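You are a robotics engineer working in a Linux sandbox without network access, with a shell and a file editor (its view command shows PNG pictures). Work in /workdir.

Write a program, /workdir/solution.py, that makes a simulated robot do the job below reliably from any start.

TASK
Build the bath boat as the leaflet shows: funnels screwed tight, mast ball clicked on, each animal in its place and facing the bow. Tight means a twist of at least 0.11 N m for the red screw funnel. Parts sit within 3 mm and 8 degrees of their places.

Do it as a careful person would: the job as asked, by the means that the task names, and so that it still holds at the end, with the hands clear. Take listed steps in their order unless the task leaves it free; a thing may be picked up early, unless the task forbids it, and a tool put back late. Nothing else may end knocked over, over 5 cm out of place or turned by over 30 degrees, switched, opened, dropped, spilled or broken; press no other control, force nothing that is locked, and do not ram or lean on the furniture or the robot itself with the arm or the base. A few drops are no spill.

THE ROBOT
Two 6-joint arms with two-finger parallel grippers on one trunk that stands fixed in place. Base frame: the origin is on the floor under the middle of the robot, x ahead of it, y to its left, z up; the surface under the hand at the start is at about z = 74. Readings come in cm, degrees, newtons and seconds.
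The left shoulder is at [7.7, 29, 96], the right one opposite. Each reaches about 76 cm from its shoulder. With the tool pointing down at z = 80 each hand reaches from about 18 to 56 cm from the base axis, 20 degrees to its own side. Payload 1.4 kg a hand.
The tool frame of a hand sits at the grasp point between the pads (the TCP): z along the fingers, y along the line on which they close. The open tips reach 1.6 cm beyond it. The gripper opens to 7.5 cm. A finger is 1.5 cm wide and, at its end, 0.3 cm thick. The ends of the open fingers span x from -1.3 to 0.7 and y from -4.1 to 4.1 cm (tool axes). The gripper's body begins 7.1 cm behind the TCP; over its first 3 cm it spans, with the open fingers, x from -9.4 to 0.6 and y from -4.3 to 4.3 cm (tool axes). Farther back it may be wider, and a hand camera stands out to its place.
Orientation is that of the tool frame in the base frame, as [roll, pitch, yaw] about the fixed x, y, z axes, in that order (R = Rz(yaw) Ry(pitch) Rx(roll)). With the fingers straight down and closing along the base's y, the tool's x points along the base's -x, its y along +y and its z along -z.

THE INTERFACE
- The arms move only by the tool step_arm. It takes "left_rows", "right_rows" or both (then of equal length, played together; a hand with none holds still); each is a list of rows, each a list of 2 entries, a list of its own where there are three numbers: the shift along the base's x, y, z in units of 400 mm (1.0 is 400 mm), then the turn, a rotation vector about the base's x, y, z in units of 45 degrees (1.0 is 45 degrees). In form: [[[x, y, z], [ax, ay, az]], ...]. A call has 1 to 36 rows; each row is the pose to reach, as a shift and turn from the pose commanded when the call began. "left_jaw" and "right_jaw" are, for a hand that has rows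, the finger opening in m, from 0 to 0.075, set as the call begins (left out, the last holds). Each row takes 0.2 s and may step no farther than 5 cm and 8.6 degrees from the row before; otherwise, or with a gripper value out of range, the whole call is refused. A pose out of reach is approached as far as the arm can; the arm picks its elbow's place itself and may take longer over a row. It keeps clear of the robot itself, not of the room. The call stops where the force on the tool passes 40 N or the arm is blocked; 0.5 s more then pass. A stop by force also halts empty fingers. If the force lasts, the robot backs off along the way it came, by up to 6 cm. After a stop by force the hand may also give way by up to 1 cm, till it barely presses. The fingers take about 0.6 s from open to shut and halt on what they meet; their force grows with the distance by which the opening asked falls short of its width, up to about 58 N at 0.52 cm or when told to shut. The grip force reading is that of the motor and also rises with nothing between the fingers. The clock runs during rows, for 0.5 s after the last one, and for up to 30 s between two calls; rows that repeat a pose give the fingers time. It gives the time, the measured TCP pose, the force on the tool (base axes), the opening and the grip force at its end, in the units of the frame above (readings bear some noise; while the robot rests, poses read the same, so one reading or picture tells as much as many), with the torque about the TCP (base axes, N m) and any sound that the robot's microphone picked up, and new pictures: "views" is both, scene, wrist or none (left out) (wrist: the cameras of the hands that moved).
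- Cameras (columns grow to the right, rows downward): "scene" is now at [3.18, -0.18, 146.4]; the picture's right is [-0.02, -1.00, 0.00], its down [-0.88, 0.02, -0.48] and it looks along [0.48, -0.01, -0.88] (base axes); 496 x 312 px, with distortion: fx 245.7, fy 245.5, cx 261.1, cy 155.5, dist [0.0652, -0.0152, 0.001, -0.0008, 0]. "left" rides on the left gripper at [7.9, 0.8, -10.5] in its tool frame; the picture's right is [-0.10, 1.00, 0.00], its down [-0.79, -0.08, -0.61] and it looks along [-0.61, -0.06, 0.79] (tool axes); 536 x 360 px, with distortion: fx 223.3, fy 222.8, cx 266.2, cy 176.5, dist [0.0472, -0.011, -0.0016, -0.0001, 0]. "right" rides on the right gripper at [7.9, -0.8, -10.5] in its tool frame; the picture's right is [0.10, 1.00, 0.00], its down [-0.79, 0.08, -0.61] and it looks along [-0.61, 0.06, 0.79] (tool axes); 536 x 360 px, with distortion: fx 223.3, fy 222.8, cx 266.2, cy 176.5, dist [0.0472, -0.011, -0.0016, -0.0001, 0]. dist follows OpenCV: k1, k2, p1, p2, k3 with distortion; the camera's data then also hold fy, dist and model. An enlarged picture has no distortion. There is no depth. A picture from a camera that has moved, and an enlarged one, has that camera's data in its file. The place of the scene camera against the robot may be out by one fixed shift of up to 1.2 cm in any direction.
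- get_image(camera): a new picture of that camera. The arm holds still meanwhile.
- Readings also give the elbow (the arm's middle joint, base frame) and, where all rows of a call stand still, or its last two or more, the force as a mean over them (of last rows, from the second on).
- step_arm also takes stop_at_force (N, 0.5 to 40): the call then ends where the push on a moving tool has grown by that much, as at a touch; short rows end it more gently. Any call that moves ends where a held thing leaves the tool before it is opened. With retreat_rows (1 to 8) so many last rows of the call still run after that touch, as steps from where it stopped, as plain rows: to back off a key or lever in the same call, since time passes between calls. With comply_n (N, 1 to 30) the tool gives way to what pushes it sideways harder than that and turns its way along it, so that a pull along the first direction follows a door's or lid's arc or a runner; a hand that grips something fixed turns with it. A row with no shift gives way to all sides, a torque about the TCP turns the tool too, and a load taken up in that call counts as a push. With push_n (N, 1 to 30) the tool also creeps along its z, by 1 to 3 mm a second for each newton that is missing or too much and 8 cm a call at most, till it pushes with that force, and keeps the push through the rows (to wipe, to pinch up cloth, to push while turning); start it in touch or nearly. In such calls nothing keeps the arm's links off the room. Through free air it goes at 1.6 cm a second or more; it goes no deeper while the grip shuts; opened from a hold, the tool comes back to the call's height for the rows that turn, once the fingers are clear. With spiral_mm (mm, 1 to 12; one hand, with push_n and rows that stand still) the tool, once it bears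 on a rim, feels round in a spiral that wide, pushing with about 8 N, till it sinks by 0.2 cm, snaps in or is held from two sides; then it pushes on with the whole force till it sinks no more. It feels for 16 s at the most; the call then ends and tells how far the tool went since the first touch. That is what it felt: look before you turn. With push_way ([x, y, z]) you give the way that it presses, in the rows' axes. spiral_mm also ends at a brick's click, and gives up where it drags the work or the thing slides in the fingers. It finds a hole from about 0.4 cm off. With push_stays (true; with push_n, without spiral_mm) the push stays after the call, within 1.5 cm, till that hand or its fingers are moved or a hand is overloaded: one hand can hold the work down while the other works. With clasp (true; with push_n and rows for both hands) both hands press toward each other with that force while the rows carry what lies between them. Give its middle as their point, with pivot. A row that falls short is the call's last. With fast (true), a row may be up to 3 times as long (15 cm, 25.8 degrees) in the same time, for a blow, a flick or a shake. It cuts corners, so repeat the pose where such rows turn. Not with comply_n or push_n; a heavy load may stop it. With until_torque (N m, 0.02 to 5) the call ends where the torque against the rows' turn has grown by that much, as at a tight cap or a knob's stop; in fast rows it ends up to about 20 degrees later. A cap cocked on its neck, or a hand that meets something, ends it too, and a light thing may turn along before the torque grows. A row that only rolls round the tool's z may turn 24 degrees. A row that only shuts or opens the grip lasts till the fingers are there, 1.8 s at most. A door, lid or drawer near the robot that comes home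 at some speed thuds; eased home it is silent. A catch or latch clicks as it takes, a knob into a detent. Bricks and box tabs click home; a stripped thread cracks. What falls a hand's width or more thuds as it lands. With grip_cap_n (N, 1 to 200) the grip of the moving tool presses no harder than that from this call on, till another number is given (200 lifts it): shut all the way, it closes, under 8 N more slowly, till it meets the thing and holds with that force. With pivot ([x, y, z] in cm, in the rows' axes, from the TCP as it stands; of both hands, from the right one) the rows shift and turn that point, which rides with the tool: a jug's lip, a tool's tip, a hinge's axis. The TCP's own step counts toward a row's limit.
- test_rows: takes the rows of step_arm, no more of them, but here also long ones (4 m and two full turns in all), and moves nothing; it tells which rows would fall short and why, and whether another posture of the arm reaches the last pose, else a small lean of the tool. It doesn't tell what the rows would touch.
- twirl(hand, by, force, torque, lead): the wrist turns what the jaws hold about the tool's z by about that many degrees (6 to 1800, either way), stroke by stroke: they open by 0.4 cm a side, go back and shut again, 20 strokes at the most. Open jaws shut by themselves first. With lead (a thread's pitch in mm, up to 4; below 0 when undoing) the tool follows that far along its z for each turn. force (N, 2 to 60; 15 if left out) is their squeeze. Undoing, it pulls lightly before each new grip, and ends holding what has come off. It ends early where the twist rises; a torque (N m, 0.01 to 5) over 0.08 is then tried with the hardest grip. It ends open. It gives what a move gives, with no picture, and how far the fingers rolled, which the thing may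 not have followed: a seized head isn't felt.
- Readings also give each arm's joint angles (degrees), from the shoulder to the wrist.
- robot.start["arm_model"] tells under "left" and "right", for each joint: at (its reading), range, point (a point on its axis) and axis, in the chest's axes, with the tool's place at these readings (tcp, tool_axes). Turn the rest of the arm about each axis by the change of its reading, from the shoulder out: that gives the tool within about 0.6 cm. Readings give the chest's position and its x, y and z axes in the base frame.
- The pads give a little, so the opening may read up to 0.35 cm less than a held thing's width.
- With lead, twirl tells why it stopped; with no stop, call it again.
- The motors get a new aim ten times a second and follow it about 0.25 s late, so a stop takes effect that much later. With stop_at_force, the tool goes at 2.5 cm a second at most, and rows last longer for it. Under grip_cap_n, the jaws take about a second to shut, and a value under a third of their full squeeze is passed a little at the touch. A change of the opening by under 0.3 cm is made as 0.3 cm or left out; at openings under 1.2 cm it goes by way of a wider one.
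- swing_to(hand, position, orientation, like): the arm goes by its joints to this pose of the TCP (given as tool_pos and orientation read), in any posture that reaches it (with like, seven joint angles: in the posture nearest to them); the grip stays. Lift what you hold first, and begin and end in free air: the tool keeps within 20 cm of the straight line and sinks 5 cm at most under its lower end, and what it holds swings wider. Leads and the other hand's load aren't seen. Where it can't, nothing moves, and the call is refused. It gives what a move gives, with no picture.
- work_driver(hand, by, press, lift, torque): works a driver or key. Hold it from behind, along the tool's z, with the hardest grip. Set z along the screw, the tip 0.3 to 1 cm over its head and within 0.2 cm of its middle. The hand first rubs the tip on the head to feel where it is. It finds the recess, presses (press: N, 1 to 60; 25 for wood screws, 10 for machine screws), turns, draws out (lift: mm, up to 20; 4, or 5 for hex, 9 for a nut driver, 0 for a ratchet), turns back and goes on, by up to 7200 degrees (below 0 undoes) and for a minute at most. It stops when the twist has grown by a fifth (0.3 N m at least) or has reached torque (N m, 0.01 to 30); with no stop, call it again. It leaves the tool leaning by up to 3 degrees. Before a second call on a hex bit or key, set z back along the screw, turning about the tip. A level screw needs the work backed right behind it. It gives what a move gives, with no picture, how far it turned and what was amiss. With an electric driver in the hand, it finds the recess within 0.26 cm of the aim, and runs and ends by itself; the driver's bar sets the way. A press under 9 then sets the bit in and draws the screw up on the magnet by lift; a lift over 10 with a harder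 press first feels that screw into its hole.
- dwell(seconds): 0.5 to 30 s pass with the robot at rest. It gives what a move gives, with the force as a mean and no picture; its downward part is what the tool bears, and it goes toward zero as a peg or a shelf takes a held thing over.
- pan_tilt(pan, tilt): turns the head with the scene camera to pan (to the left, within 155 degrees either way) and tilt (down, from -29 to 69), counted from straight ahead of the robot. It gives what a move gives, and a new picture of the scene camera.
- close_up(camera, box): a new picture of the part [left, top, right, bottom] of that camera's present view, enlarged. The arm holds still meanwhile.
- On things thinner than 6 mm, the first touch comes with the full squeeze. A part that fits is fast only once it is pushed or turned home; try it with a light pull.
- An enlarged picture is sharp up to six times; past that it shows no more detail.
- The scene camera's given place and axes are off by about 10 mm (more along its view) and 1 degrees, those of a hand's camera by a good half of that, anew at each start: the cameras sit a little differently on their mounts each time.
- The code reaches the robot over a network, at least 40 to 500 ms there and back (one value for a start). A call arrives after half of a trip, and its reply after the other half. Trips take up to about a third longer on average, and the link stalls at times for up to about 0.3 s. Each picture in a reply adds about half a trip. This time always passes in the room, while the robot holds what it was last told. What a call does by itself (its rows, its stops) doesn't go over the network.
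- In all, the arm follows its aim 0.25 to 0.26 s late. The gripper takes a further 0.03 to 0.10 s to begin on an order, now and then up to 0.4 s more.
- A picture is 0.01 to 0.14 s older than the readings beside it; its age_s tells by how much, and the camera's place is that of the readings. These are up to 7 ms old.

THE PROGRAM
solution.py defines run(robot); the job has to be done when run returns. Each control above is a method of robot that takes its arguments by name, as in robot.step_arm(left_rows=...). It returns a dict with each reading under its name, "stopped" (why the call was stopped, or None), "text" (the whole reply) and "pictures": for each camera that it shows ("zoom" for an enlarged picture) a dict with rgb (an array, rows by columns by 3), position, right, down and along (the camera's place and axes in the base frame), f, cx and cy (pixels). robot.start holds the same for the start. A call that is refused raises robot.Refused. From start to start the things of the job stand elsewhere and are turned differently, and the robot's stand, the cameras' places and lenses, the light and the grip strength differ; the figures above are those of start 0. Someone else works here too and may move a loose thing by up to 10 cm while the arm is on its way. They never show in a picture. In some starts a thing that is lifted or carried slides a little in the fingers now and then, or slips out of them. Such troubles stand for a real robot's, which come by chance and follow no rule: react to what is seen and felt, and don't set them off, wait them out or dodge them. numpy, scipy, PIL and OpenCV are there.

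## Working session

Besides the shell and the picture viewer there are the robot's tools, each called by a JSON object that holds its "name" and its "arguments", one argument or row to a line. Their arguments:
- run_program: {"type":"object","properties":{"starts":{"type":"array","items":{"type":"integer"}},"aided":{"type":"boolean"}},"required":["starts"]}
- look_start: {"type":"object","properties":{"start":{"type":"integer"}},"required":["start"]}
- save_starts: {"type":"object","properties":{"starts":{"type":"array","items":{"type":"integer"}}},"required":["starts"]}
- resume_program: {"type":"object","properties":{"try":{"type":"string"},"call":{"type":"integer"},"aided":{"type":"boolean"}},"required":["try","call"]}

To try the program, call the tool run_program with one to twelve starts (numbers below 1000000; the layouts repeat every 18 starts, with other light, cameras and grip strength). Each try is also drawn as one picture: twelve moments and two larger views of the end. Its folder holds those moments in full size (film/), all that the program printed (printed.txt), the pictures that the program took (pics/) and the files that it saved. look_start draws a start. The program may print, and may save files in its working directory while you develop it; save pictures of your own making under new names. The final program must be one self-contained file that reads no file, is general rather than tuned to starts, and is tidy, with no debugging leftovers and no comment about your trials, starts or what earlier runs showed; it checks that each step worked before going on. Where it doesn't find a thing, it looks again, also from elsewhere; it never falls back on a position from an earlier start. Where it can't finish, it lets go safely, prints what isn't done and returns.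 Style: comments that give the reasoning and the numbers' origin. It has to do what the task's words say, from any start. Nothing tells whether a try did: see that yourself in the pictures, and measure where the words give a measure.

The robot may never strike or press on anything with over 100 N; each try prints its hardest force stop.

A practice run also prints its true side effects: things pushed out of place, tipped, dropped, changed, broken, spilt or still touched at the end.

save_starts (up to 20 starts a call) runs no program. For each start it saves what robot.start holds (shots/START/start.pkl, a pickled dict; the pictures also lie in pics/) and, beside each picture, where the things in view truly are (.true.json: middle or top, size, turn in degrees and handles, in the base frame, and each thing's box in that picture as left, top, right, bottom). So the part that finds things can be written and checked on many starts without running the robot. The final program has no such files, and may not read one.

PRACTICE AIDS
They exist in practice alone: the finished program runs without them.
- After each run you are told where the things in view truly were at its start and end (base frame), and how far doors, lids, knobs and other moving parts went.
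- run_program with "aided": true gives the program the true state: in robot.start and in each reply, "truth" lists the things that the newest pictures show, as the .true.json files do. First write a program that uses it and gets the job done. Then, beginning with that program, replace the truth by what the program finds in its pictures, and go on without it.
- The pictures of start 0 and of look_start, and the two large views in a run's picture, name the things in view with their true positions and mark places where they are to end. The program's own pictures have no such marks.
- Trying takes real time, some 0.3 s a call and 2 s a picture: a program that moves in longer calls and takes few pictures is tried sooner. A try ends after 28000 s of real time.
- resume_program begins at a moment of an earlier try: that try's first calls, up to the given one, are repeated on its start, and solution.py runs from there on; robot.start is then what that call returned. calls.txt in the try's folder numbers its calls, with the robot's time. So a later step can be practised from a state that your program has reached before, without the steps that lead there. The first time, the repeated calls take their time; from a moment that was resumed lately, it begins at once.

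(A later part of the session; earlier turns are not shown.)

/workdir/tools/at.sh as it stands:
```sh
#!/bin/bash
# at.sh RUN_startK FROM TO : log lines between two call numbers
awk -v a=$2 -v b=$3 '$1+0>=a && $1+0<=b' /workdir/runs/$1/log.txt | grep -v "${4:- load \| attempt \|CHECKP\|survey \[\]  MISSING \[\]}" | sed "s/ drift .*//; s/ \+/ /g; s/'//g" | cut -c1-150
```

{"name": "run_program", "arguments": {
  "starts": [0,1,2,3,4,5,6,7,8,9,10,11]
}}

```text
start 0: the program ran to its end; ended at 891 s after 452 calls; force stops 0; side effects: none; picture: runs/041_start0/film.png
truly, at the start (base frame, cm): blue boat hull middle [51.8, -2.7, 80.1], turned -97.0 degrees; steel ballast bar middle [49.9, 30.5, 74.8], turned -75.0 degrees; red paddle wheel middle [24.3, 23.5, 76.1], turned 135.0 degrees; cream boat deck middle [28.9, -2.5, 75.4], turned 102.0 degrees; white boat cabin middle [48.1, 40.9, 76.0], turned 56.0 degrees; green cabin roof middle [36.1, 32.1, 74.5], turned -123.0 degrees; brown boat mast middle [43.3, -48.2, 80.3], turned -65.0 degrees; striped lifebuoy middle [33.2, -48.1, 74.6], turned 124.0 degrees; striped lifebuoy middle [39.0, -42.7, 74.6], turned 176.0 degrees; yellow pennant middle [49.4, -34.1, 75.5], turned -26.0 degrees; giraffe body middle [49.1, -25.3, 77.4], turned -117.0 degrees; giraffe head middle [23.9, -24.6, 75.8], turned -31.0 degrees; lion body middle [33.7, -29.8, 76.3], turned -132.0 degrees; lion head middle [22.2, -31.6, 75.8], turned -106.0 degrees; fox body middle [45.3, -41.5, 76.3], turned -164.0 degrees; fox head middle [66.9, -38.8, 75.7], turned 4.0 degrees
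truly, at the end (base frame, cm): blue boat hull middle [51.8, -2.7, 80.1], turned -97.0 degrees; steel ballast bar middle [49.9, 30.5, 74.8], turned -75.0 degrees; red paddle wheel middle [24.3, 23.5, 76.1], turned 135.0 degrees; cream boat deck middle [28.9, -2.5, 75.4], turned 102.0 degrees; white boat cabin middle [48.1, 40.9, 76.0], turned 56.0 degrees; green cabin roof middle [36.1, 32.1, 74.5], turned -123.0 degrees; brown boat mast middle [43.3, -48.2, 80.3], turned -65.0 degrees; striped lifebuoy middle [33.2, -48.1, 74.6], turned 124.0 degrees; striped lifebuoy middle [39.0, -42.7, 74.6], turned 176.0 degrees; yellow pennant middle [49.4, -34.1, 75.5], turned -26.0 degrees; giraffe body middle [39.6, 8.0, 77.4], turned 140.0 degrees; giraffe head middle [23.9, -24.6, 75.8], turned -31.0 degrees; lion body middle [33.7, -29.8, 76.3], turned -132.0 degrees; lion head middle [41.1, -25.0, 75.8], turned -147.0 degrees; fox body middle [45.3, -41.5, 76.3], turned -164.0 degrees; fox head middle [31.1, 17.6, 75.7], turned 90.0 degrees
fox head l0 OK 0 troubles 43 calls; lion head l67 OK 0 troubles 103 calls; giraffe body l99 OK 5 troubles 171 calls

start 1: the program ran to its end; ended at 512 s after 324 calls; force stops 0; side effects: none; picture: runs/041_start1/film.png
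truly, at the start (base frame, cm): blue boat hull middle [64.5, -5.6, 80.1], turned 11.0 degrees; steel ballast bar middle [60.0, 19.1, 74.8], turned 126.0 degrees; red paddle wheel middle [49.1, 41.6, 76.1], turned 153.0 degrees; cream boat deck middle [35.4, -7.0, 75.4], turned -91.0 degrees; white boat cabin middle [37.1, 18.9, 76.0], turned -28.0 degrees; green cabin roof middle [50.2, 23.2, 74.5], turned -130.0 degrees; brown boat mast middle [32.4, -33.8, 80.3], turned -82.0 degrees; striped lifebuoy middle [36.1, -44.2, 74.6], turned 106.0 degrees; striped lifebuoy middle [74.3, -38.6, 74.6], turned 105.0 degrees; yellow pennant middle [51.4, -24.5, 75.5], turned 179.0 degrees; giraffe body middle [54.4, -32.5, 77.4], turned -3.0 degrees; giraffe head middle [47.2, -49.6, 75.8], turned -119.0 degrees; lion body middle [71.9, -22.8, 76.3], turned -42.0 degrees; lion head middle [44.1, -39.5, 75.8], turned -35.0 degrees; fox body middle [44.5, -25.1, 76.3], turned -58.0 degrees; fox head middle [51.6, 11.4, 75.7], turned 6.0 degrees
truly, at the end (base frame, cm): blue boat hull middle [64.5, -5.6, 80.1], turned 11.0 degrees; steel ballast bar middle [60.0, 19.1, 74.8], turned 126.0 degrees; red paddle wheel middle [49.1, 41.6, 76.1], turned 153.0 degrees; cream boat deck middle [35.4, -7.1, 75.4], turned -91.0 degrees; white boat cabin middle [37.1, 18.9, 76.0], turned -28.0 degrees; green cabin roof middle [50.8, 23.2, 74.5], turned -130.0 degrees; brown boat mast middle [32.4, -33.8, 80.3], turned -82.0 degrees; striped lifebuoy middle [36.1, -44.2, 74.6], turned 106.0 degrees; striped lifebuoy middle [74.3, -38.6, 74.6], turned 105.0 degrees; yellow pennant middle [51.4, -24.5, 75.5], turned 179.0 degrees; giraffe body middle [54.4, -32.5, 77.4], turned -3.0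 degrees; giraffe head middle [53.8, -41.9, 75.8], turned -150.0 degrees; lion body middle [71.9, -22.8, 76.3], turned -42.0 degrees; lion head middle [44.1, -39.5, 75.8], turned -35.0 degrees; fox body middle [44.5, -25.1, 76.3], turned -58.0 degrees; fox head middle [31.6, 41.7, 75.7], turned -119.0 degrees
giraffe head l0 OK 0 troubles 64 calls; fox head l0 OK 0 troubles 65 calls; funnel l89 OK 0 troubles 64 calls

start 2: the program ran to its end; ended at 553 s after 288 calls; force stops 0; side effects: none; picture: runs/041_start2/film.png
truly, at the start (base frame, cm): blue boat hull middle [51.8, -6.9, 80.1], turned -94.0 degrees; steel ballast bar middle [27.6, 24.1, 74.8], turned -97.0 degrees; cream boat deck middle [35.4, -5.9, 75.4], turned -82.0 degrees; white boat cabin middle [33.8, 32.5, 76.0], turned -16.0 degrees; green cabin roof middle [37.1, 21.5, 74.5], turned 35.0 degrees; brown boat mast middle [39.4, -37.2, 80.3], turned -83.0 degrees; striped lifebuoy middle [38.8, -43.4, 74.6], turned 113.0 degrees; striped lifebuoy middle [66.0, -27.5, 74.6], turned -107.0 degrees; yellow pennant middle [37.1, -31.1, 75.5], turned -140.0 degrees; giraffe body middle [45.5, -45.0, 77.4], turned -128.0 degrees; giraffe head middle [48.1, -57.9, 75.8], turned 165.0 degrees; lion body middle [48.4, -28.3, 76.3], turned 144.0 degrees; lion head middle [68.5, -35.1, 75.8], turned 3.0 degrees; fox body middle [51.2, -34.5, 76.3], turned 91.0 degrees; fox head middle [28.6, -41.1, 75.7], turned 52.0 degrees; red screw funnel middle [45.6, 14.1, 75.8], turned 12.0 degrees
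truly, at the end (base frame, cm): blue boat hull middle [51.9, -6.9, 80.1], turned -93.0 degrees; steel ballast bar middle [27.6, 24.1, 74.8], turned -97.0 degrees; red paddle wheel middle [54.2, 29.1, 76.1], turned -40.0 degrees; cream boat deck middle [35.4, -5.9, 75.4], turned -82.0 degrees; white boat cabin middle [33.8, 32.5, 76.0], turned -16.0 degrees; green cabin roof middle [37.1, 21.5, 74.5], turned 35.0 degrees; brown boat mast middle [39.4, -37.2, 80.3], turned -83.0 degrees; striped lifebuoy middle [38.8, -43.4, 74.6], turned 113.0 degrees; striped lifebuoy middle [66.0, -27.5, 74.6], turned -107.0 degrees; yellow pennant middle [30.8, -28.1, 75.5], turned 30.0 degrees; giraffe body middle [45.5, -45.0, 77.4], turned -128.0 degrees; giraffe head middle [47.0, 35.5, 75.8], turned 179.0 degrees; lion body middle [48.4, -28.3, 76.3], turned 144.0 degrees; lion head middle [40.2, -22.3, 75.0], turned -109.0 degrees; fox body middle [51.2, -34.5, 76.3], turned 91.0 degrees; fox head middle [28.6, -41.1, 75.7], turned 52.0 degrees
lion head l129 FAIL 8 troubles 41 calls; giraffe head l1 OK 0 troubles 59 calls; pennant l0 OK 0 troubles 59 calls

start 3: the program ran to its end; ended at 607 s after 315 calls; force stops 0; side effects: none; picture: runs/041_start3/film.png
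truly, at the start (base frame, cm): blue boat hull middle [60.9, -5.7, 80.1], turned -82.0 degrees; steel ballast bar middle [65.2, 35.8, 74.8], turned 32.0 degrees; red paddle wheel middle [64.0, 25.9, 76.1], turned -119.0 degrees; cream boat deck middle [43.2, -6.0, 75.4], turned -83.0 degrees; white boat cabin middle [54.8, 41.0, 76.0], turned -131.0 degrees; green cabin roof middle [52.1, 20.6, 74.5], turned 102.0 degrees; brown boat mast middle [51.6, -41.7, 80.3], turned -116.0 degrees; striped lifebuoy middle [47.1, -24.8, 74.6], turned -173.0 degrees; striped lifebuoy middle [71.0, -46.4, 74.6], turned -52.0 degrees; yellow pennant middle [39.1, -43.1, 75.5], turned 54.0 degrees; giraffe body middle [54.0, -36.4, 77.4], turned -10.0 degrees; giraffe head middle [73.5, -33.0, 75.8], turned 20.0 degrees; lion body middle [63.3, -31.3, 76.3], turned -92.0 degrees; lion head middle [55.0, -30.3, 75.8], turned -4.0 degrees; fox body middle [40.6, -29.8, 76.3], turned -96.0 degrees; fox head middle [49.3, -30.0, 75.7], turned 175.0 degrees
truly, at the end (base frame, cm): blue boat hull middle [60.9, -5.7, 80.1], turned -82.0 degrees; steel ballast bar middle [65.2, 35.8, 74.8], turned 32.0 degrees; red paddle wheel middle [64.0, 25.9, 76.1], turned -119.0 degrees; cream boat deck middle [43.2, -6.0, 75.4], turned -83.0 degrees; white boat cabin middle [54.8, 41.0, 76.0], turned -131.0 degrees; green cabin roof middle [52.1, 20.6, 74.5], turned 102.0 degrees; brown boat mast middle [45.7, -36.3, 80.3], turned -108.0 degrees; striped lifebuoy middle [47.1, -24.8, 74.6], turned -173.0 degrees; striped lifebuoy middle [71.0, -46.4, 74.6], turned -52.0 degrees; yellow pennant middle [39.1, -43.1, 75.5], turned 54.0 degrees; giraffe body middle [54.0, -36.4, 77.4], turned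 -10.0 degrees; giraffe head middle [73.5, -33.0, 75.8], turned 20.0 degrees; lion body middle [63.3, -31.3, 76.3], turned -92.0 degrees; lion head middle [40.8, 26.1, 75.0], turned 51.0 degrees; fox body middle [40.6, -29.8, 76.3], turned -96.0 degrees; fox head middle [37.7, 17.4, 75.7], turned -150.0 degrees
fox head l0 OK 0 troubles 63 calls; lion head l130 FAIL 8 troubles 45 calls; mast l94 OK 0 troubles 70 calls

start 4: the program ran to its end; ended at 1024 s after 552 calls; force stops 0; side effects: none; picture: runs/041_start4/film.png
truly, at the start (base frame, cm): blue boat hull middle [64.1, 3.7, 80.1], turned -180.0 degrees; steel ballast bar middle [68.1, 32.7, 74.8], turned 60.0 degrees; red paddle wheel middle [33.9, 26.0, 76.1], turned -10.0 degrees; cream boat deck middle [38.8, 5.0, 75.4], turned -90.0 degrees; white boat cabin middle [60.1, 24.2, 76.0], turned -25.0 degrees; green cabin roof middle [49.4, 39.8, 74.5], turned -65.0 degrees; brown boat mast middle [37.2, -20.9, 80.3], turned -104.0 degrees; striped lifebuoy middle [35.7, -35.4, 74.6], turned -80.0 degrees; striped lifebuoy middle [52.6, -31.2, 74.6], turned -163.0 degrees; yellow pennant middle [61.3, -40.1, 75.5], turned 52.0 degrees; giraffe body middle [49.8, -10.4, 77.4], turned -150.0 degrees; giraffe head middle [44.0, -22.4, 75.8], turned -167.0 degrees; lion body middle [50.2, -43.5, 76.3], turned -132.0 degrees; lion head middle [45.4, -15.8, 75.8], turned -169.0 degrees; fox body middle [62.4, -9.2, 76.3], turned -78.0 degrees; fox head middle [61.4, -16.6, 75.7], turned -100.0 degrees
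truly, at the end (base frame, cm): blue boat hull middle [64.1, 3.7, 80.1], turned -180.0 degrees; steel ballast bar middle [68.1, 32.7, 74.8], turned 60.0 degrees; red paddle wheel middle [33.9, 26.0, 76.1], turned -10.0 degrees; cream boat deck middle [38.8, 5.0, 75.4], turned -90.0 degrees; white boat cabin middle [60.1, 24.2, 76.0], turned -25.0 degrees; green cabin roof middle [49.4, 39.8, 74.5], turned -65.0 degrees; brown boat mast middle [37.2, -20.9, 80.3], turned -104.0 degrees; striped lifebuoy middle [35.7, -35.4, 74.6], turned -80.0 degrees; striped lifebuoy middle [51.6, -31.3, 74.6], turned -164.0 degrees; yellow pennant middle [61.3, -40.1, 75.5], turned 52.0 degrees; giraffe body middle [49.8, -10.4, 77.4], turned -150.0 degrees; giraffe head middle [40.2, -41.3, 75.8], turned 180.0 degrees; lion body middle [48.3, -38.6, 76.3], turned -119.0 degrees; lion head middle [45.4, -15.8, 75.8], turned -169.0 degrees; fox body middle [62.4, -9.2, 76.3], turned -78.0 degrees; fox head middle [43.1, -27.0, 75.7], turned -150.0 degrees
giraffe head l74 OK 8 troubles 345 calls; fox head l0 OK 0 troubles 38 calls; lion body l0 OK 0 troubles 40 calls

start 5: the program ran to its end; ended at 555 s after 312 calls; force stops 0; side effects: none; picture: runs/041_start5/film.png
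truly, at the start (base frame, cm): blue boat hull middle [52.9, 5.1, 80.1], turned -91.0 degrees; steel ballast bar middle [35.3, 24.9, 74.8], turned 69.0 degrees; red paddle wheel middle [36.4, 34.7, 76.1], turned -117.0 degrees; cream boat deck middle [38.0, 5.0, 75.4], turned -87.0 degrees; white boat cabin middle [64.3, 19.5, 76.0], turned 102.0 degrees; green cabin roof middle [57.2, 32.1, 74.5], turned 80.0 degrees; brown boat mast middle [32.5, -23.5, 80.3], turned -77.0 degrees; striped lifebuoy middle [59.0, -29.3, 74.6], turned -159.0 degrees; striped lifebuoy middle [56.8, -18.2, 74.6], turned 106.0 degrees; yellow pennant middle [39.6, -36.6, 75.5], turned 158.0 degrees; giraffe body middle [66.6, 2.9, 77.4], turned 78.0 degrees; giraffe head middle [63.8, -19.8, 75.8], turned -74.0 degrees; lion body middle [48.5, -31.5, 76.3], turned -162.0 degrees; lion head middle [70.1, -3.8, 75.8], turned 159.0 degrees; fox body middle [37.5, -12.9, 76.3], turned -115.0 degrees; fox head middle [39.2, -18.8, 75.7], turned 162.0 degrees
truly, at the end (base frame, cm): blue boat hull middle [52.8, 4.8, 80.1], turned -90.0 degrees; steel ballast bar middle [44.2, 28.1, 75.1], turned 58.0 degrees; red paddle wheel middle [36.4, 34.7, 76.1], turned -117.0 degrees; cream boat deck middle [38.0, 5.0, 75.4], turned -87.0 degrees; white boat cabin middle [64.3, 19.5, 76.0], turned 102.0 degrees; green cabin roof middle [57.2, 32.1, 74.5], turned 80.0 degrees; brown boat mast middle [32.5, -23.5, 80.3], turned -77.0 degrees; striped lifebuoy middle [59.0, -29.3, 74.6], turned -159.0 degrees; striped lifebuoy middle [56.8, -18.2, 74.6], turned 106.0 degrees; yellow pennant middle [39.6, -36.6, 75.5], turned 158.0 degrees; giraffe body middle [66.6, 2.9, 77.4], turned 78.0 degrees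; giraffe head middle [46.6, -41.7, 75.8], turned -45.0 degrees; lion body middle [48.5, -31.5, 76.3], turned -162.0 degrees; lion head middle [70.1, -3.8, 75.8], turned 159.0 degrees; fox body middle [37.5, -12.9, 76.3], turned -115.0 degrees; fox head middle [39.2, -18.8, 75.7], turned 162.0 degrees
lion head l0 FAIL 8 troubles 5 calls; giraffe head l104 OK 1 troubles 128 calls; ballast l0 FAIL 8 troubles 42 calls

start 6: the program ran to its end; ended at 796 s after 442 calls; force stops 0; side effects: none; picture: runs/041_start6/film.png
truly, at the start (base frame, cm): blue boat hull middle [68.9, -3.7, 80.1], turned 5.0 degrees; steel ballast bar middle [45.8, 17.7, 74.8], turned 117.0 degrees; red paddle wheel middle [34.8, 21.2, 76.1], turned -168.0 degrees; cream boat deck middle [37.6, -1.2, 75.4], turned -87.0 degrees; white boat cabin middle [49.4, 32.9, 76.0], turned 6.0 degrees; green cabin roof middle [61.6, 25.9, 74.5], turned 60.0 degrees; brown boat mast middle [54.8, -41.4, 80.3], turned -116.0 degrees; striped lifebuoy middle [68.4, -39.7, 74.6], turned 166.0 degrees; striped lifebuoy middle [43.0, -26.0, 74.6], turned 90.0 degrees; yellow pennant middle [43.8, -33.3, 75.5], turned 24.0 degrees; giraffe body middle [50.0, -52.6, 77.4], turned -162.0 degrees; giraffe head middle [36.3, -28.2, 75.8], turned 119.0 degrees; lion body middle [56.4, -27.6, 76.3], turned 6.0 degrees; lion head middle [56.9, -48.6, 75.8], turned -34.0 degrees; fox body middle [76.3, -27.2, 76.3], turned -169.0 degrees; fox head middle [67.7, -23.6, 75.7], turned -79.0 degrees
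truly, at the end (base frame, cm): blue boat hull middle [69.7, -3.8, 80.1], turned 1.0 degrees; steel ballast bar middle [45.8, 17.7, 74.8], turned 117.0 degrees; red paddle wheel middle [34.8, 21.2, 76.1], turned -168.0 degrees; cream boat deck middle [37.6, -1.2, 75.4], turned -87.0 degrees; white boat cabin middle [49.4, 32.9, 76.0], turned 6.0 degrees; green cabin roof middle [61.6, 25.9, 74.5], turned 60.0 degrees; brown boat mast middle [54.8, -41.4, 80.3], turned -116.0 degrees; striped lifebuoy middle [68.4, -39.7, 74.6], turned 166.0 degrees; striped lifebuoy middle [43.0, -26.0, 74.6], turned 90.0 degrees; yellow pennant middle [43.8, -33.3, 75.5], turned 24.0 degrees; giraffe body middle [38.7, 29.8, 77.4], turned -64.0 degrees; giraffe head middle [36.3, -28.2, 75.8], turned 119.0 degrees; lion body middle [56.4, -27.6, 76.3], turned 6.0 degrees; lion head middle [36.5, 41.8, 75.8], turned -151.0 degrees; fox body middle [76.3, -27.2, 76.3], turned -169.0 degrees; fox head middle [46.4, -18.3, 75.7], turned -162.0 degrees
fox head l100 OK 0 troubles 123 calls; lion head l0 OK 0 troubles 68 calls; giraffe body l91 OK 2 troubles 112 calls

start 7: the program ran to its end; ended at 676 s after 409 calls; force stops 0; side effects: none; picture: runs/041_start7/film.png
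truly, at the start (base frame, cm): blue boat hull middle [54.1, 4.8, 80.1], turned -90.0 degrees; steel ballast bar middle [38.0, 29.5, 74.8], turned -2.0 degrees; red paddle wheel middle [33.1, 39.3, 76.1], turned -7.0 degrees; cream boat deck middle [37.3, 5.0, 75.4], turned -90.0 degrees; white boat cabin middle [52.7, 30.1, 76.0], turned 138.0 degrees; green cabin roof middle [56.2, 56.1, 74.5], turned 72.0 degrees; brown boat mast middle [47.2, -28.7, 80.3], turned -119.0 degrees; striped lifebuoy middle [40.4, -18.1, 74.6], turned 140.0 degrees; striped lifebuoy middle [71.3, 4.6, 74.6], turned 93.0 degrees; yellow pennant middle [71.0, -14.1, 75.5], turned 78.0 degrees; giraffe body middle [46.8, -20.7, 77.4], turned 146.0 degrees; giraffe head middle [68.7, -35.6, 75.8], turned 81.0 degrees; lion body middle [40.5, -26.7, 76.3], turned -21.0 degrees; lion head middle [57.0, -24.8, 75.8], turned -137.0 degrees; fox body middle [50.3, -34.6, 76.3], turned -19.0 degrees; fox head middle [31.6, -26.4, 75.7], turned -147.0 degrees
truly, at the end (base frame, cm): blue boat hull middle [54.1, 4.8, 80.1], turned -90.0 degrees; steel ballast bar middle [38.0, 29.5, 74.8], turned -2.0 degrees; red paddle wheel middle [33.1, 39.3, 76.1], turned -7.0 degrees; cream boat deck middle [37.3, 5.0, 75.4], turned -90.0 degrees; white boat cabin middle [52.6, 30.3, 76.0], turned 138.0 degrees; green cabin roof middle [56.2, 56.1, 74.5], turned 72.0 degrees; brown boat mast middle [47.2, -28.7, 80.3], turned -119.0 degrees; striped lifebuoy middle [40.4, -18.1, 74.6], turned 140.0 degrees; striped lifebuoy middle [71.3, 4.6, 74.6], turned 93.0 degrees; yellow pennant middle [71.0, -14.1, 75.5], turned 78.0 degrees; giraffe body middle [46.8, -20.7, 77.4], turned 146.0 degrees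; giraffe head middle [38.1, -36.2, 75.8], turned -167.0 degrees; lion body middle [40.5, -26.7, 76.3], turned -21.0 degrees; lion head middle [57.0, -24.8, 75.8], turned -137.0 degrees; fox body middle [50.3, -34.6, 76.3], turned -19.0 degrees; fox head middle [32.9, -23.6, 75.7], turned 30.0 degrees
giraffe head l104 OK 0 troubles 91 calls; fox head l0 OK 0 troubles 56 calls; funnel l89 OK 0 troubles 125 calls

start 8: the program ran to its end; ended at 594 s after 326 calls; force stops 0; side effects: none; picture: runs/041_start8/film.png
truly, at the start (base frame, cm): blue boat hull middle [64.3, 2.7, 80.1], turned -2.0 degrees; steel ballast bar middle [54.9, 38.0, 74.8], turned 69.0 degrees; red paddle wheel middle [27.6, 27.8, 76.1], turned 56.0 degrees; cream boat deck middle [32.5, 2.8, 75.4], turned -89.0 degrees; white boat cabin middle [38.8, 43.5, 76.0], turned 27.0 degrees; green cabin roof middle [52.9, 21.6, 74.5], turned -142.0 degrees; brown boat mast middle [37.1, -33.2, 80.3], turned -99.0 degrees; striped lifebuoy middle [32.8, -17.0, 74.6], turned -100.0 degrees; striped lifebuoy middle [31.0, -25.2, 74.6], turned 163.0 degrees; yellow pennant middle [47.4, -30.4, 75.5], turned 130.0 degrees; giraffe body middle [56.1, -8.3, 77.4], turned -39.0 degrees; giraffe head middle [45.0, -18.0, 75.8], turned -173.0 degrees; lion body middle [62.6, -37.0, 76.3], turned 119.0 degrees; lion head middle [55.3, -33.8, 75.8], turned 11.0 degrees; fox body middle [53.3, -15.6, 76.3], turned 30.0 degrees; fox head middle [38.2, -43.1, 75.7], turned -171.0 degrees
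truly, at the end (base frame, cm): blue boat hull middle [64.3, 2.7, 80.1], turned -2.0 degrees; steel ballast bar middle [54.9, 38.0, 74.8], turned 69.0 degrees; red paddle wheel middle [27.6, 27.8, 76.1], turned 56.0 degrees; cream boat deck middle [32.5, 2.8, 75.4], turned -89.0 degrees; white boat cabin middle [38.8, 43.5, 76.0], turned 27.0 degrees; green cabin roof middle [52.9, 21.6, 74.5], turned -142.0 degrees; brown boat mast middle [37.1, -33.2, 80.3], turned -99.0 degrees; striped lifebuoy middle [34.6, -16.0, 74.6], turned -99.0 degrees; striped lifebuoy middle [31.0, -25.2, 74.6], turned 163.0 degrees; yellow pennant middle [53.3, -29.6, 75.5], turned -166.0 degrees; giraffe body middle [56.1, -8.3, 77.4], turned -39.0 degrees; giraffe head middle [44.2, -14.8, 75.8], turned 24.0 degrees; lion body middle [62.6, -37.0, 76.3], turned 119.0 degrees; lion head middle [46.6, -6.6, 75.0], turned -49.0 degrees; fox body middle [45.3, -11.8, 76.3], turned 32.0 degrees; fox head middle [38.2, -43.1, 75.7], turned -171.0 degrees
lion head l129 FAIL 8 troubles 40 calls; giraffe head l104 OK 0 troubles 100 calls; pennant l0 OK 0 troubles 55 calls

start 9: the program ran to its end; ended at 714 s after 415 calls; force stops 0; side effects: none; picture: runs/041_start9/film.png
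truly, at the start (base frame, cm): blue boat hull middle [53.8, -16.2, 80.1], turned -90.0 degrees; steel ballast bar middle [34.9, 6.5, 74.8], turned -162.0 degrees; red paddle wheel middle [49.4, 8.1, 76.1], turned 105.0 degrees; cream boat deck middle [37.0, -14.8, 75.4], turned -88.0 degrees; white boat cabin middle [45.6, 25.2, 76.0], turned -104.0 degrees; green cabin roof middle [36.3, 18.3, 74.5], turned 97.0 degrees; brown boat mast middle [42.2, -52.1, 80.3], turned -76.0 degrees; striped lifebuoy middle [60.2, -61.1, 74.6], turned -62.0 degrees; striped lifebuoy middle [47.8, -43.6, 74.6], turned -2.0 degrees; yellow pennant middle [59.0, -39.7, 75.5], turned 80.0 degrees; giraffe body middle [40.9, -35.2, 77.4], turned -103.0 degrees; giraffe head middle [67.7, -9.1, 75.8], turned 48.0 degrees; lion body middle [47.8, -51.2, 76.3], turned 176.0 degrees; lion head middle [66.3, -24.5, 75.8], turned 80.0 degrees; fox body middle [45.1, -60.0, 76.3], turned 24.0 degrees; fox head middle [55.0, -45.7, 75.7], turned 9.0 degrees
truly, at the end (base frame, cm): blue boat hull middle [53.8, -16.2, 80.1], turned -90.0 degrees; steel ballast bar middle [34.9, 6.5, 74.8], turned -162.0 degrees; red paddle wheel middle [49.4, 8.1, 76.1], turned 105.0 degrees; cream boat deck middle [37.0, -14.8, 75.4], turned -88.0 degrees; white boat cabin middle [45.8, 25.5, 76.0], turned -106.0 degrees; green cabin roof middle [36.3, 18.3, 74.5], turned 97.0 degrees; brown boat mast middle [43.3, 35.8, 80.3], turned -93.0 degrees; striped lifebuoy middle [60.2, -61.1, 74.6], turned -62.0 degrees; striped lifebuoy middle [47.8, -43.6, 74.6], turned -2.0 degrees; yellow pennant middle [59.0, -39.7, 75.5], turned 80.0 degrees; giraffe body middle [40.9, -35.2, 77.4], turned -103.0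 degrees; giraffe head middle [67.7, -9.1, 75.8], turned 48.0 degrees; lion body middle [47.8, -51.2, 76.3], turned 176.0 degrees; lion head middle [50.3, 38.7, 75.8], turned 15.0 degrees; fox body middle [45.1, -60.0, 76.3], turned 24.0 degrees; fox head middle [34.9, 32.2, 75.7], turned -140.0 degrees
fox head l59 OK 0 troubles 100 calls; lion head l0 OK 0 troubles 69 calls; mast l97 OK 2 troubles 126 calls

start 10: the program ran to its end; ended at 895 s after 400 calls; force stops 0; side effects: none; picture: runs/041_start10/film.png
truly, at the start (base frame, cm): blue boat hull middle [64.3, -9.7, 80.1], turned 21.0 degrees; steel ballast bar middle [59.3, 29.6, 74.8], turned -169.0 degrees; red paddle wheel middle [41.4, 30.6, 76.1], turned 85.0 degrees; cream boat deck middle [32.9, -0.5, 75.4], turned -85.0 degrees; white boat cabin middle [48.5, 7.7, 76.0], turned -159.0 degrees; green cabin roof middle [51.3, 19.4, 74.5], turned -1.0 degrees; brown boat mast middle [41.7, -45.7, 80.3], turned -127.0 degrees; striped lifebuoy middle [34.7, -21.9, 74.6], turned 31.0 degrees; striped lifebuoy middle [34.7, -43.6, 74.6], turned -17.0 degrees; giraffe body middle [41.1, -27.1, 77.4], turned 123.0 degrees; giraffe head middle [26.1, -25.1, 75.8], turned 17.0 degrees; lion head middle [41.3, -21.3, 75.8], turned 66.0 degrees; fox body middle [48.8, -27.6, 76.3], turned -75.0 degrees; fox head middle [55.5, -38.0, 75.7], turned -138.0 degrees; red screw funnel middle [49.1, 26.7, 75.8], turned 5.0 degrees; red screw funnel middle [28.0, 22.6, 75.8], turned -34.0 degrees
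truly, at the end (base frame, cm): blue boat hull middle [64.3, -9.7, 80.1], turned 21.0 degrees; steel ballast bar middle [59.3, 29.6, 74.8], turned -169.0 degrees; red paddle wheel middle [41.4, 30.6, 76.1], turned 85.0 degrees; cream boat deck middle [32.7, -0.6, 75.4], turned -85.0 degrees; white boat cabin middle [48.5, 7.7, 76.0], turned -159.0 degrees; green cabin roof middle [50.5, 18.8, 74.5], turned -5.0 degrees; brown boat mast middle [41.7, -45.7, 80.3], turned -127.0 degrees; striped lifebuoy middle [34.7, -21.9, 74.6], turned 31.0 degrees; striped lifebuoy middle [34.7, -43.6, 74.6], turned -17.0 degrees; yellow pennant middle [67.3, -36.6, 75.5], turned 90.0 degrees; giraffe body middle [41.1, -27.1, 77.4], turned 123.0 degrees; giraffe head middle [46.6, -36.5, 75.8], turned 134.0 degrees; lion body middle [36.5, 20.2, 76.3], turned -109.0 degrees; lion head middle [41.3, -21.3, 75.8], turned 66.0 degrees; fox body middle [48.8, -27.6, 76.3], turned -75.0 degrees; fox head middle [36.4, -33.8, 75.7], turned -150.0 degrees
giraffe head l105 OK 5 troubles 136 calls; fox head l0 OK 0 troubles 40 calls; lion body l91 OK 0 troubles 92 calls

start 11: the program ran to its end; ended at 743 s after 359 calls; force stops 0; side effects: none; picture: runs/041_start11/film.png
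truly, at the start (base frame, cm): blue boat hull middle [66.9, -10.2, 80.1], turned -21.0 degrees; steel ballast bar middle [56.1, 7.7, 74.8], turned 67.0 degrees; red paddle wheel middle [33.9, 24.3, 76.1], turned 51.0 degrees; cream boat deck middle [41.4, -7.2, 75.4], turned -91.0 degrees; white boat cabin middle [52.4, 34.9, 76.0], turned -166.0 degrees; green cabin roof middle [47.4, 16.3, 74.5], turned -20.0 degrees; brown boat mast middle [51.0, -48.0, 80.3], turned -129.0 degrees; striped lifebuoy middle [40.9, -25.9, 74.6], turned -2.0 degrees; striped lifebuoy middle [40.4, -33.2, 74.6], turned -24.0 degrees; yellow pennant middle [62.6, -45.8, 75.5], turned -37.0 degrees; giraffe body middle [57.9, -33.0, 77.4], turned -88.0 degrees; giraffe head middle [35.7, -51.1, 75.8], turned -49.0 degrees; lion body middle [37.4, -42.2, 76.3], turned -79.0 degrees; lion head middle [71.3, -26.7, 75.8], turned 98.0 degrees; fox body middle [50.8, -31.9, 76.3], turned -145.0 degrees; fox head middle [67.2, -33.6, 75.7], turned -57.0 degrees
truly, at the end (base frame, cm): blue boat hull middle [66.9, -10.2, 80.1], turned -21.0 degrees; steel ballast bar middle [38.1, 38.6, 74.8], turned -165.0 degrees; red paddle wheel middle [33.9, 24.3, 76.1], turned 51.0 degrees; cream boat deck middle [41.4, -7.2, 75.4], turned -91.0 degrees; white boat cabin middle [52.4, 34.9, 76.0], turned -166.0 degrees; green cabin roof middle [47.4, 16.3, 74.5], turned -20.0 degrees; brown boat mast middle [51.0, -48.0, 80.3], turned -129.0 degrees; striped lifebuoy middle [40.9, -25.9, 74.6], turned -2.0 degrees; striped lifebuoy middle [40.4, -33.2, 74.6], turned -24.0 degrees; yellow pennant middle [62.6, -45.8, 75.5], turned -37.0 degrees; giraffe body middle [57.9, -33.0, 77.4], turned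 -88.0 degrees; giraffe head middle [52.8, -14.4, 75.1], turned -133.0 degrees; lion body middle [37.4, -42.2, 76.3], turned -79.0 degrees; lion head middle [54.0, -25.8, 75.0], turned 87.0 degrees; fox body middle [50.8, -31.9, 76.3], turned -145.0 degrees; fox head middle [67.2, -33.6, 75.7], turned -57.0 degrees
lion head l130 FAIL 8 troubles 43 calls; giraffe head l106 FAIL 8 troubles 102 calls; ballast l0 OK 0 troubles 83 calls
```

```bash
cd /workdir; for s in 2 11 5; do echo "## $s"; tools/at.sh 041_start$s 130 999 " load \| attempt \|CHECKP\|survey\|inspect2\|come down\|observer\| lost \|share" | awk '{k=$3$4$5$6; if(k!=p) print; p=k}' | cut -c1-135 | head -75; done
```

```text
## 2
 132 157 refind lion head 0.48 [ 0.25 -0.19 -0. ] [ 0. -0. -1.2] 0.00
 136 166 grip lion head right 5.54 tilt 42.47 miss [-0.24 0.07 0.05] width 3.45 3.33 [-1. 66. 46. 26. 15. 0.]
 149 186 confirm lion head [0.27 0.19 0.03] 1.82 -0.68 0.02
 149 186 toppled the lion head isnt where it was put
 156 204 inspect lion head [ 39.75 -22.25 74. ] 0.46 [ 38.82 -23.03 76.22] y-100.8 l127.9
 162 212 LIES lion head [-0.73 -0.25 -0.63] 129 [ 38.81 -22.97 76.43]
 162 212 TROUBLE the lion head is out of reach
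 164 255 LIES lion head [-0.73 -0.25 -0.63] 129 [ 38.81 -22.97 76.43]
 168 292 refind lion head 0.66 [-0.39 -0.01 -0.02] [1. 1.5 0.4] 129.62
 168 292 TROUBLE the lion head is out of reach
 169 296 LIES lion head [-0.74 -0.22 -0.64] 130 [ 38.42 -22.98 76.42]
 169 296 TROUBLE the lion head is out of reach
 169 296 LIES lion head [-0.74 -0.22 -0.64] 130 [ 38.42 -22.98 76.42]
 169 296 TROUBLE the lion head is out of reach
 169 296 LIES lion head [-0.74 -0.22 -0.64] 130 [ 38.42 -22.98 76.42]
 169 296 TROUBLE the lion head is out of reach
 169 296 LIES lion head [-0.74 -0.22 -0.64] 130 [ 38.42 -22.98 76.42]
 169 296 TROUBLE the lion head is out of reach
 169 296 LIES lion head [-0.74 -0.22 -0.64] 130 [ 38.42 -22.98 76.42]
 169 296 TROUBLE the lion head is out of reach
 169 296 LIES lion head [-0.74 -0.22 -0.64] 130 [ 38.42 -22.98 76.42]
 169 296 TROUBLE the lion head is out of reach
 169 296 LIES lion head [-0.74 -0.22 -0.64] 130 [ 38.42 -22.98 76.42]
 169 296 TROUBLE the lion head is out of reach
 169 296 RESULT lion head l129 FAIL 8 troubles 41 calls
 169 296 ===== 0 topple giraffe head
 173 334 refind giraffe head 0.79 [-0.11 -0.16 0. ] [-0. 0. 0.3] 0.01
 177 342 grip giraffe head right 8.87 tilt 45.00 miss [0.11 0.01 0.01] width 2.80 2.69 [-39. 42. 96. -3. -17. -18.]
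 180 344 toppled the right arm has no clear way
 180 344 LIES giraffe head [0.02 0.01 1. ] 1 [ 47.54 -57.56 76.33]
 180 344 stopover giraffe head [ 28.87 -27. 74. ] y105.0 l0.0 inf 4.41
 197 377 confirm giraffe head [-0.43 0.05 0. ] 0.00 -0.34 0.70
 203 399 refind giraffe head 0.77 [-0.06 0.04 0. ] [-0. 0. 0.1] 0.00
 207 407 grip giraffe head left 1.91 tilt 38.00 miss [-0.09 -0.1 0.15] width 2.80 2.69 [-65. 70. 35. 38. 18. 19.]
 227 441 confirm giraffe head [-0.49 -0.1 0.01] 0.01 0.02 0.70
 228 448 RESULT giraffe head l1 OK 0 troubles 59 calls
 228 448 ===== 0 topple pennant
 233 458 refind pennant 0.91 [ 0.04 -0.05 0. ] [-0. -0. 0.2] 0.00
 237 466 grip pennant right 2.31 tilt 38.00 miss [-0. 0.04 0.02] width 1.50 1.40 [ -8. 15. 143. -16. -12. -16.]
 251 488 confirm pennant [ 0.02 -0.03 -0.05] 3.18 1.82 0.15
 251 488 toppled the pennant isnt where it was put
 257 499 LIES pennant [0. 0. 1.] 0 [ 44.2 -37.22 74. ]
 261 507 refind pennant 0.93 [-0.04 -0.01 -0. ] [-0. 0. -0.1] 0.01
 265 515 grip pennant right 0.03 tilt 0.01 miss [ 0.06 -0.02 0.04] width 1.50 1.40 [-15. 47. 76. 56. -1. 29.]
 286 542 confirm pennant [ 0.01 -0.04 0. ] 0.01 -0.01 0.85
 287 548 RESULT pennant l0 OK 0 troubles 59 calls
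 288 553 end, real 1287 s
## 11
 130 131 ===== 0 topple lion head
 134 154 refind lion head 0.70 [ 0.03 -0.07 0. ] [-0. 0. 0.] 0.01
 138 162 grip lion head right 8.94 tilt 50.00 miss [ 0.01 -0.05 0.02] width 3.70 3.01 [ 2. 65. 54. 8. -4. -7.]
 157 190 confirm lion head [ 0.39 -0.05 0.14] 4.01 2.31 0.10
 157 190 toppled the lion head isnt where it was put
 165 208 inspect lion head [ 54. -25.5 74. ] 0.59 [ 53.94 -24.42 76.27] y92.9 l129.2
 171 217 LIES lion head [-0.77 -0.03 -0.64] 130 [ 53.96 -24.39 76.37]
 171 217 TROUBLE the lion head is out of reach
 173 257 LIES lion head [-0.77 -0.03 -0.64] 130 [ 53.96 -24.39 76.37]
 173 257 TROUBLE the lion head is out of reach
 173 257 LIES lion head [-0.77 -0.03 -0.64] 130 [ 53.96 -24.39 76.37]
 173 257 TROUBLE the lion head is out of reach
 173 257 LIES lion head [-0.77 -0.03 -0.64] 130 [ 53.96 -24.39 76.37]
 173 257 TROUBLE the lion head is out of reach
 173 257 LIES lion head [-0.77 -0.03 -0.64] 130 [ 53.96 -24.39 76.37]
 173 257 TROUBLE the lion head is out of reach
 173 257 LIES lion head [-0.77 -0.03 -0.64] 130 [ 53.96 -24.39 76.37]
 173 257 TROUBLE the lion head is out of reach
 173 257 LIES lion head [-0.77 -0.03 -0.64] 130 [ 53.96 -24.39 76.37]
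 173 257 TROUBLE the lion head is out of reach
 173 257 LIES lion head [-0.77 -0.03 -0.64] 130 [ 53.96 -24.39 76.37]
 173 257 TROUBLE the lion head is out of reach
 173 257 LIES lion head [-0.77 -0.03 -0.64] 130 [ 53.96 -24.39 76.37]
 173 257 TROUBLE the lion head is out of reach
 173 257 RESULT lion head l130 FAIL 8 troubles 43 calls
 173 257 ===== 0 topple giraffe head
 177 294 refind giraffe head 0.62 [-0.14 -0.17 0. ] [-0. 0. -1.7] 0.01
 181 303 grip giraffe head right 5.27 tilt 54.00 miss [0.03 0.1 0.07] width 2.80 2.69 [-19. 29. 129. -14. 45. 44.]
 194 324 confirm giraffe head [ 0.01 -0.03 0.07] 2.05 0.36 0.04
 194 324 toppled the giraffe head isnt where it was put
 201 341 inspect giraffe head [ 53.5 -14.5 74. ] 0.53 [ 52.56 -14.2 76.24] y-129.9 l125.2
 207 349 LIES giraffe head [-0.38 0.88 -0.28] 106 [ 54.01 -15.38 75.68]
 212 394 refind giraffe head 0.68 [ 0.06 0.11 -0.08] [2.6 2.5 1.8] 102.51
 212 394 TROUBLE the giraffe head is out of reach
 213 399 LIES giraffe head [-0.38 0.9 -0.22] 103 [ 54.07 -15.27 75.6 ]
 213 399 make room hull None
 213 399 TROUBLE the giraffe head is out of reach
 219 409 inspect giraffe head [ 53.5 -14.5 74. ] 0.52 [ 53.72 -15.34 75.94] y-130.2 l111.9
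 225 419 LIES giraffe head [-0.37 0.9 -0.25] 104 [ 54.03 -15.14 75.7 ]
 225 419 make room hull None
 225 419 TROUBLE the giraffe head is out of reach
 233 450 inspect giraffe head [ 53.5 -14.5 74. ] 0.62 [ 53.88 -15.33 75.79] y-134.3 l103.7
 233 450 LIES giraffe head [-0.33 0.92 -0.24] 104 [ 53.88 -15.33 75.79]
 237 478 refind giraffe head 0.59 [ 0.13 0.11 -0.01] [ 3.1 -1.5 1.3] 102.31
 237 478 TROUBLE the giraffe head is out of reach
 238 484 LIES giraffe head [-0.38 0.9 -0.21] 102 [ 54.01 -15.22 75.78]
 238 484 make room hull None
 238 484 TROUBLE the giraffe head is out of reach
 244 495 inspect giraffe head [ 53.5 -14.5 74. ] 0.67 [ 53.94 -15.27 75.85] y-132.9 l110.1
 244 495 LIES giraffe head [-0.42 0.84 -0.34] 110 [ 53.94 -15.27 75.85]
 248 522 refind giraffe head 0.61 [-0.13 0.13 -0.19] [3.7 7. 2.9] 102.79
 248 522 TROUBLE the giraffe head is out of reach
 249 529 LIES giraffe head [-0.39 0.9 -0.22] 103 [ 53.81 -15.14 75.66]
 249 529 make room hull None
 249 529 TROUBLE the giraffe head is out of reach
 255 539 inspect giraffe head [ 53.5 -14.5 74. ] 0.53 [ 53.78 -15.34 75.91] y-133.4 l111.8
 261 548 LIES giraffe head [-0.35 0.9 -0.24] 104 [ 54.1 -15.18 75.71]
 261 548 make room hull None
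 261 548 TROUBLE the giraffe head is out of reach
 269 578 inspect giraffe head [ 53.5 -14.5 74. ] 0.44 [ 53.87 -15.17 75.85] y-132.1 l103.1
 275 587 LIES giraffe head [-0.37 0.9 -0.24] 104 [ 54.02 -15.26 75.69]
 275 587 make room hull None
 275 587 TROUBLE the giraffe head is out of reach
 275 587 RESULT giraffe head l106 FAIL 8 troubles 102 calls
 275 587 ===== 0 topple ballast
 280 613 refind ballast 0.96 [0.04 0.13 0. ] [ 0. 0. -0.2] 0.00
 284 621 grip ballast left 3.63 tilt 20.00 miss [-0.05 0.12 0.17] width 5.00 4.98 [-24. 64. 43. 52. 1. -1.]
 303 648 confirm ballast [-0.1 -0.18 0.02] 3.68 2.08 0.13
 303 648 toppled the ballast isnt where it was put
 321 668 inspect giraffe head [ 53.5 -14.5 74. ] 0.41 [ 53.97 -15.19 75.81] y48.6 l102.8
 327 677 LIES ballast [-0. -0. 1.] 0 [40.04 30.35 74. ]
 332 699 refind ballast 0.82 [0.04 0.3 0. ] [-0. -0. -0.] 0.00
 336 707 grip ballast left 0.09 tilt 0.00 miss [-0.06 -0.07 0.05] width 2.20 2.18 [-5. 37. 95. 47. 1. 56.]
 357 733 confirm ballast [0.05 0.07 0. ] 0.01 0.15 0.95
 358 740 RESULT ballast l0 OK 0 troubles 83 calls
## 5
 137 153 ===== 0 topple lion head
 137 153 LIES lion head [-0. 0. 1.] 0 [70.34 -4.42 74. ]
 141 189 refind lion head 0.61 [0.42 0.15 0. ] [-0. -0. -1.1] 0.00
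 141 189 TROUBLE the lion head is out of reach
 142 195 LIES lion head [-0. 0. 1.] 0 [70.75 -4.27 74. ]
 142 195 TROUBLE the lion head is out of reach
 142 195 LIES lion head [-0. 0. 1.] 0 [70.75 -4.27 74. ]
 142 195 TROUBLE the lion head is out of reach
 142 195 LIES lion head [-0. 0. 1.] 0 [70.75 -4.27 74. ]
 142 195 TROUBLE the lion head is out of reach
 142 195 LIES lion head [-0. 0. 1.] 0 [70.75 -4.27 74. ]
 142 195 TROUBLE the lion head is out of reach
 142 195 LIES lion head [-0. 0. 1.] 0 [70.75 -4.27 74. ]
 142 195 TROUBLE the lion head is out of reach
 142 195 LIES lion head [-0. 0. 1.] 0 [70.75 -4.27 74. ]
 142 195 TROUBLE the lion head is out of reach
 142 195 LIES lion head [-0. 0. 1.] 0 [70.75 -4.27 74. ]
 142 195 TROUBLE the lion head is out of reach
 142 195 LIES lion head [-0. 0. 1.] 0 [70.75 -4.27 74. ]
 142 195 TROUBLE the lion head is out of reach
 142 195 RESULT lion head l0 FAIL 8 troubles 5 calls
 142 195 ===== 0 topple giraffe head
 146 204 refind giraffe head 0.67 [ 0.1 -0.13 0. ] [-0. -0. 0.6] 0.00
 150 213 grip giraffe head right 3.62 tilt 50.00 miss [ 0.15 -0.03 0.03] width 2.80 2.70 [ 1. 68. 45. 38. -42. -46.]
 169 242 confirm giraffe head [-0.03 -0.05 0.03] 3.87 -1.46 0.07
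 169 242 toppled the giraffe head isnt where it was put
 177 259 inspect giraffe head [ 40.5 -27.75 74. ] 0.58 [ 39.47 -27.72 75.62] y-77.5 l101.8
 184 273 LIES giraffe head [ 0.9 -0.36 -0.25] 104 [ 39.3 -27.62 75.92]
 190 321 refind giraffe head 0.65 [-0.22 -0.06 0.04] [0.3 0.6 0.8] 105.00
 194 331 grip giraffe head right 0.67 tilt 17.12 miss [ 0.07 -0.03 0.13] width 2.80 2.72 [ 3. 58. 60. 82. 3. 18.]
 197 333 stopover giraffe head [ 56.16 -44.05 75.72] y30.3 l104.0 inf 5.37
 207 355 confirm giraffe head [0.05 0.07 0.08] 0.58 -0.15 0.64
 212 379 refind giraffe head 0.56 [-0.09 -0.12 0.03] [-1. 0.2 -0.7] 104.95
 216 390 grip giraffe head right 4.43 tilt 45.50 miss [-0. 0.02 -0.13] width 2.80 2.73 [-4. 60. 57. 53. 43. 85.]
 219 392 stopover giraffe head [ 46.1 -42.03 74.25] y-74.2 l15.0 inf 1.92
 235 424 confirm giraffe head [-0.22 0.42 -0.15] 15.00 -6.88 0.05
 235 424 TROUBLE the giraffe head isnt where it was put
 240 436 LIES giraffe head [-0. -0. 1.] 0 [ 46.67 -41.08 74. ]
 244 445 refind giraffe head 0.87 [ 0.04 -0.12 0. ] [-0. 0. 0.6] 0.01
 248 454 grip giraffe head right 0.03 tilt 0.01 miss [ 0.13 -0.06 0.23] width 2.80 2.71 [-17. 57. 57. 69. -0. 29.]
 269 484 confirm giraffe head [-0.09 0.04 0. ] 0.01 -0.23 0.70
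 270 491 RESULT giraffe head l104 OK 1 troubles 128 calls
 270 491 ===== 0 topple ballast
 275 503 refind ballast 0.94 [0.03 0.06 0. ] [ 0. 0. -0.5] 0.01
 279 511 grip ballast left 2.76 tilt 38.00 miss [ 0.11 -0.05 -0.04] width 5.00 4.95 [ -7. 15. 144. -16. 8. 15.]
 298 540 confirm ballast [-0.1 0.02 0.02] 0.53 0.30 0.34
 312 550 LIES ballast [0. 0. 1.] 0 [77.03 9.09 74. ]
 312 550 TROUBLE the ballast is out of reach
 312 550 LIES ballast [0. 0. 1.] 0 [77.03 9.09 74. ]
 312 550 TROUBLE the ballast is out of reach
 312 550 LIES ballast [0. 0. 1.] 0 [77.03 9.09 74. ]
 312 550 TROUBLE the ballast is out of reach
 312 550 LIES ballast [0. 0. 1.] 0 [77.03 9.09 74. ]
 312 550 TROUBLE the ballast is out of reach
 312 550 LIES ballast [0. 0. 1.] 0 [77.03 9.09 74. ]
 312 550 TROUBLE the ballast is out of reach
 312 550 LIES ballast [0. 0. 1.] 0 [77.03 9.09 74. ]
 312 550 TROUBLE the ballast is out of reach
 312 550 LIES ballast [0. 0. 1.] 0 [77.03 9.09 74. ]
 312 550 TROUBLE the ballast is out of reach
 312 550 LIES ballast [0. 0. 1.] 0 [77.03 9.09 74. ]
 312 550 TROUBLE the ballast is out of reach
 312 550 LIES ballast [0. 0. 1.] 0 [77.03 9.09 74. ]
 312 550 TROUBLE the ballast is out of reach
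 312 550 RESULT ballast l0 FAIL 8 troubles 42 calls
 312 550 end, real 799 s
```

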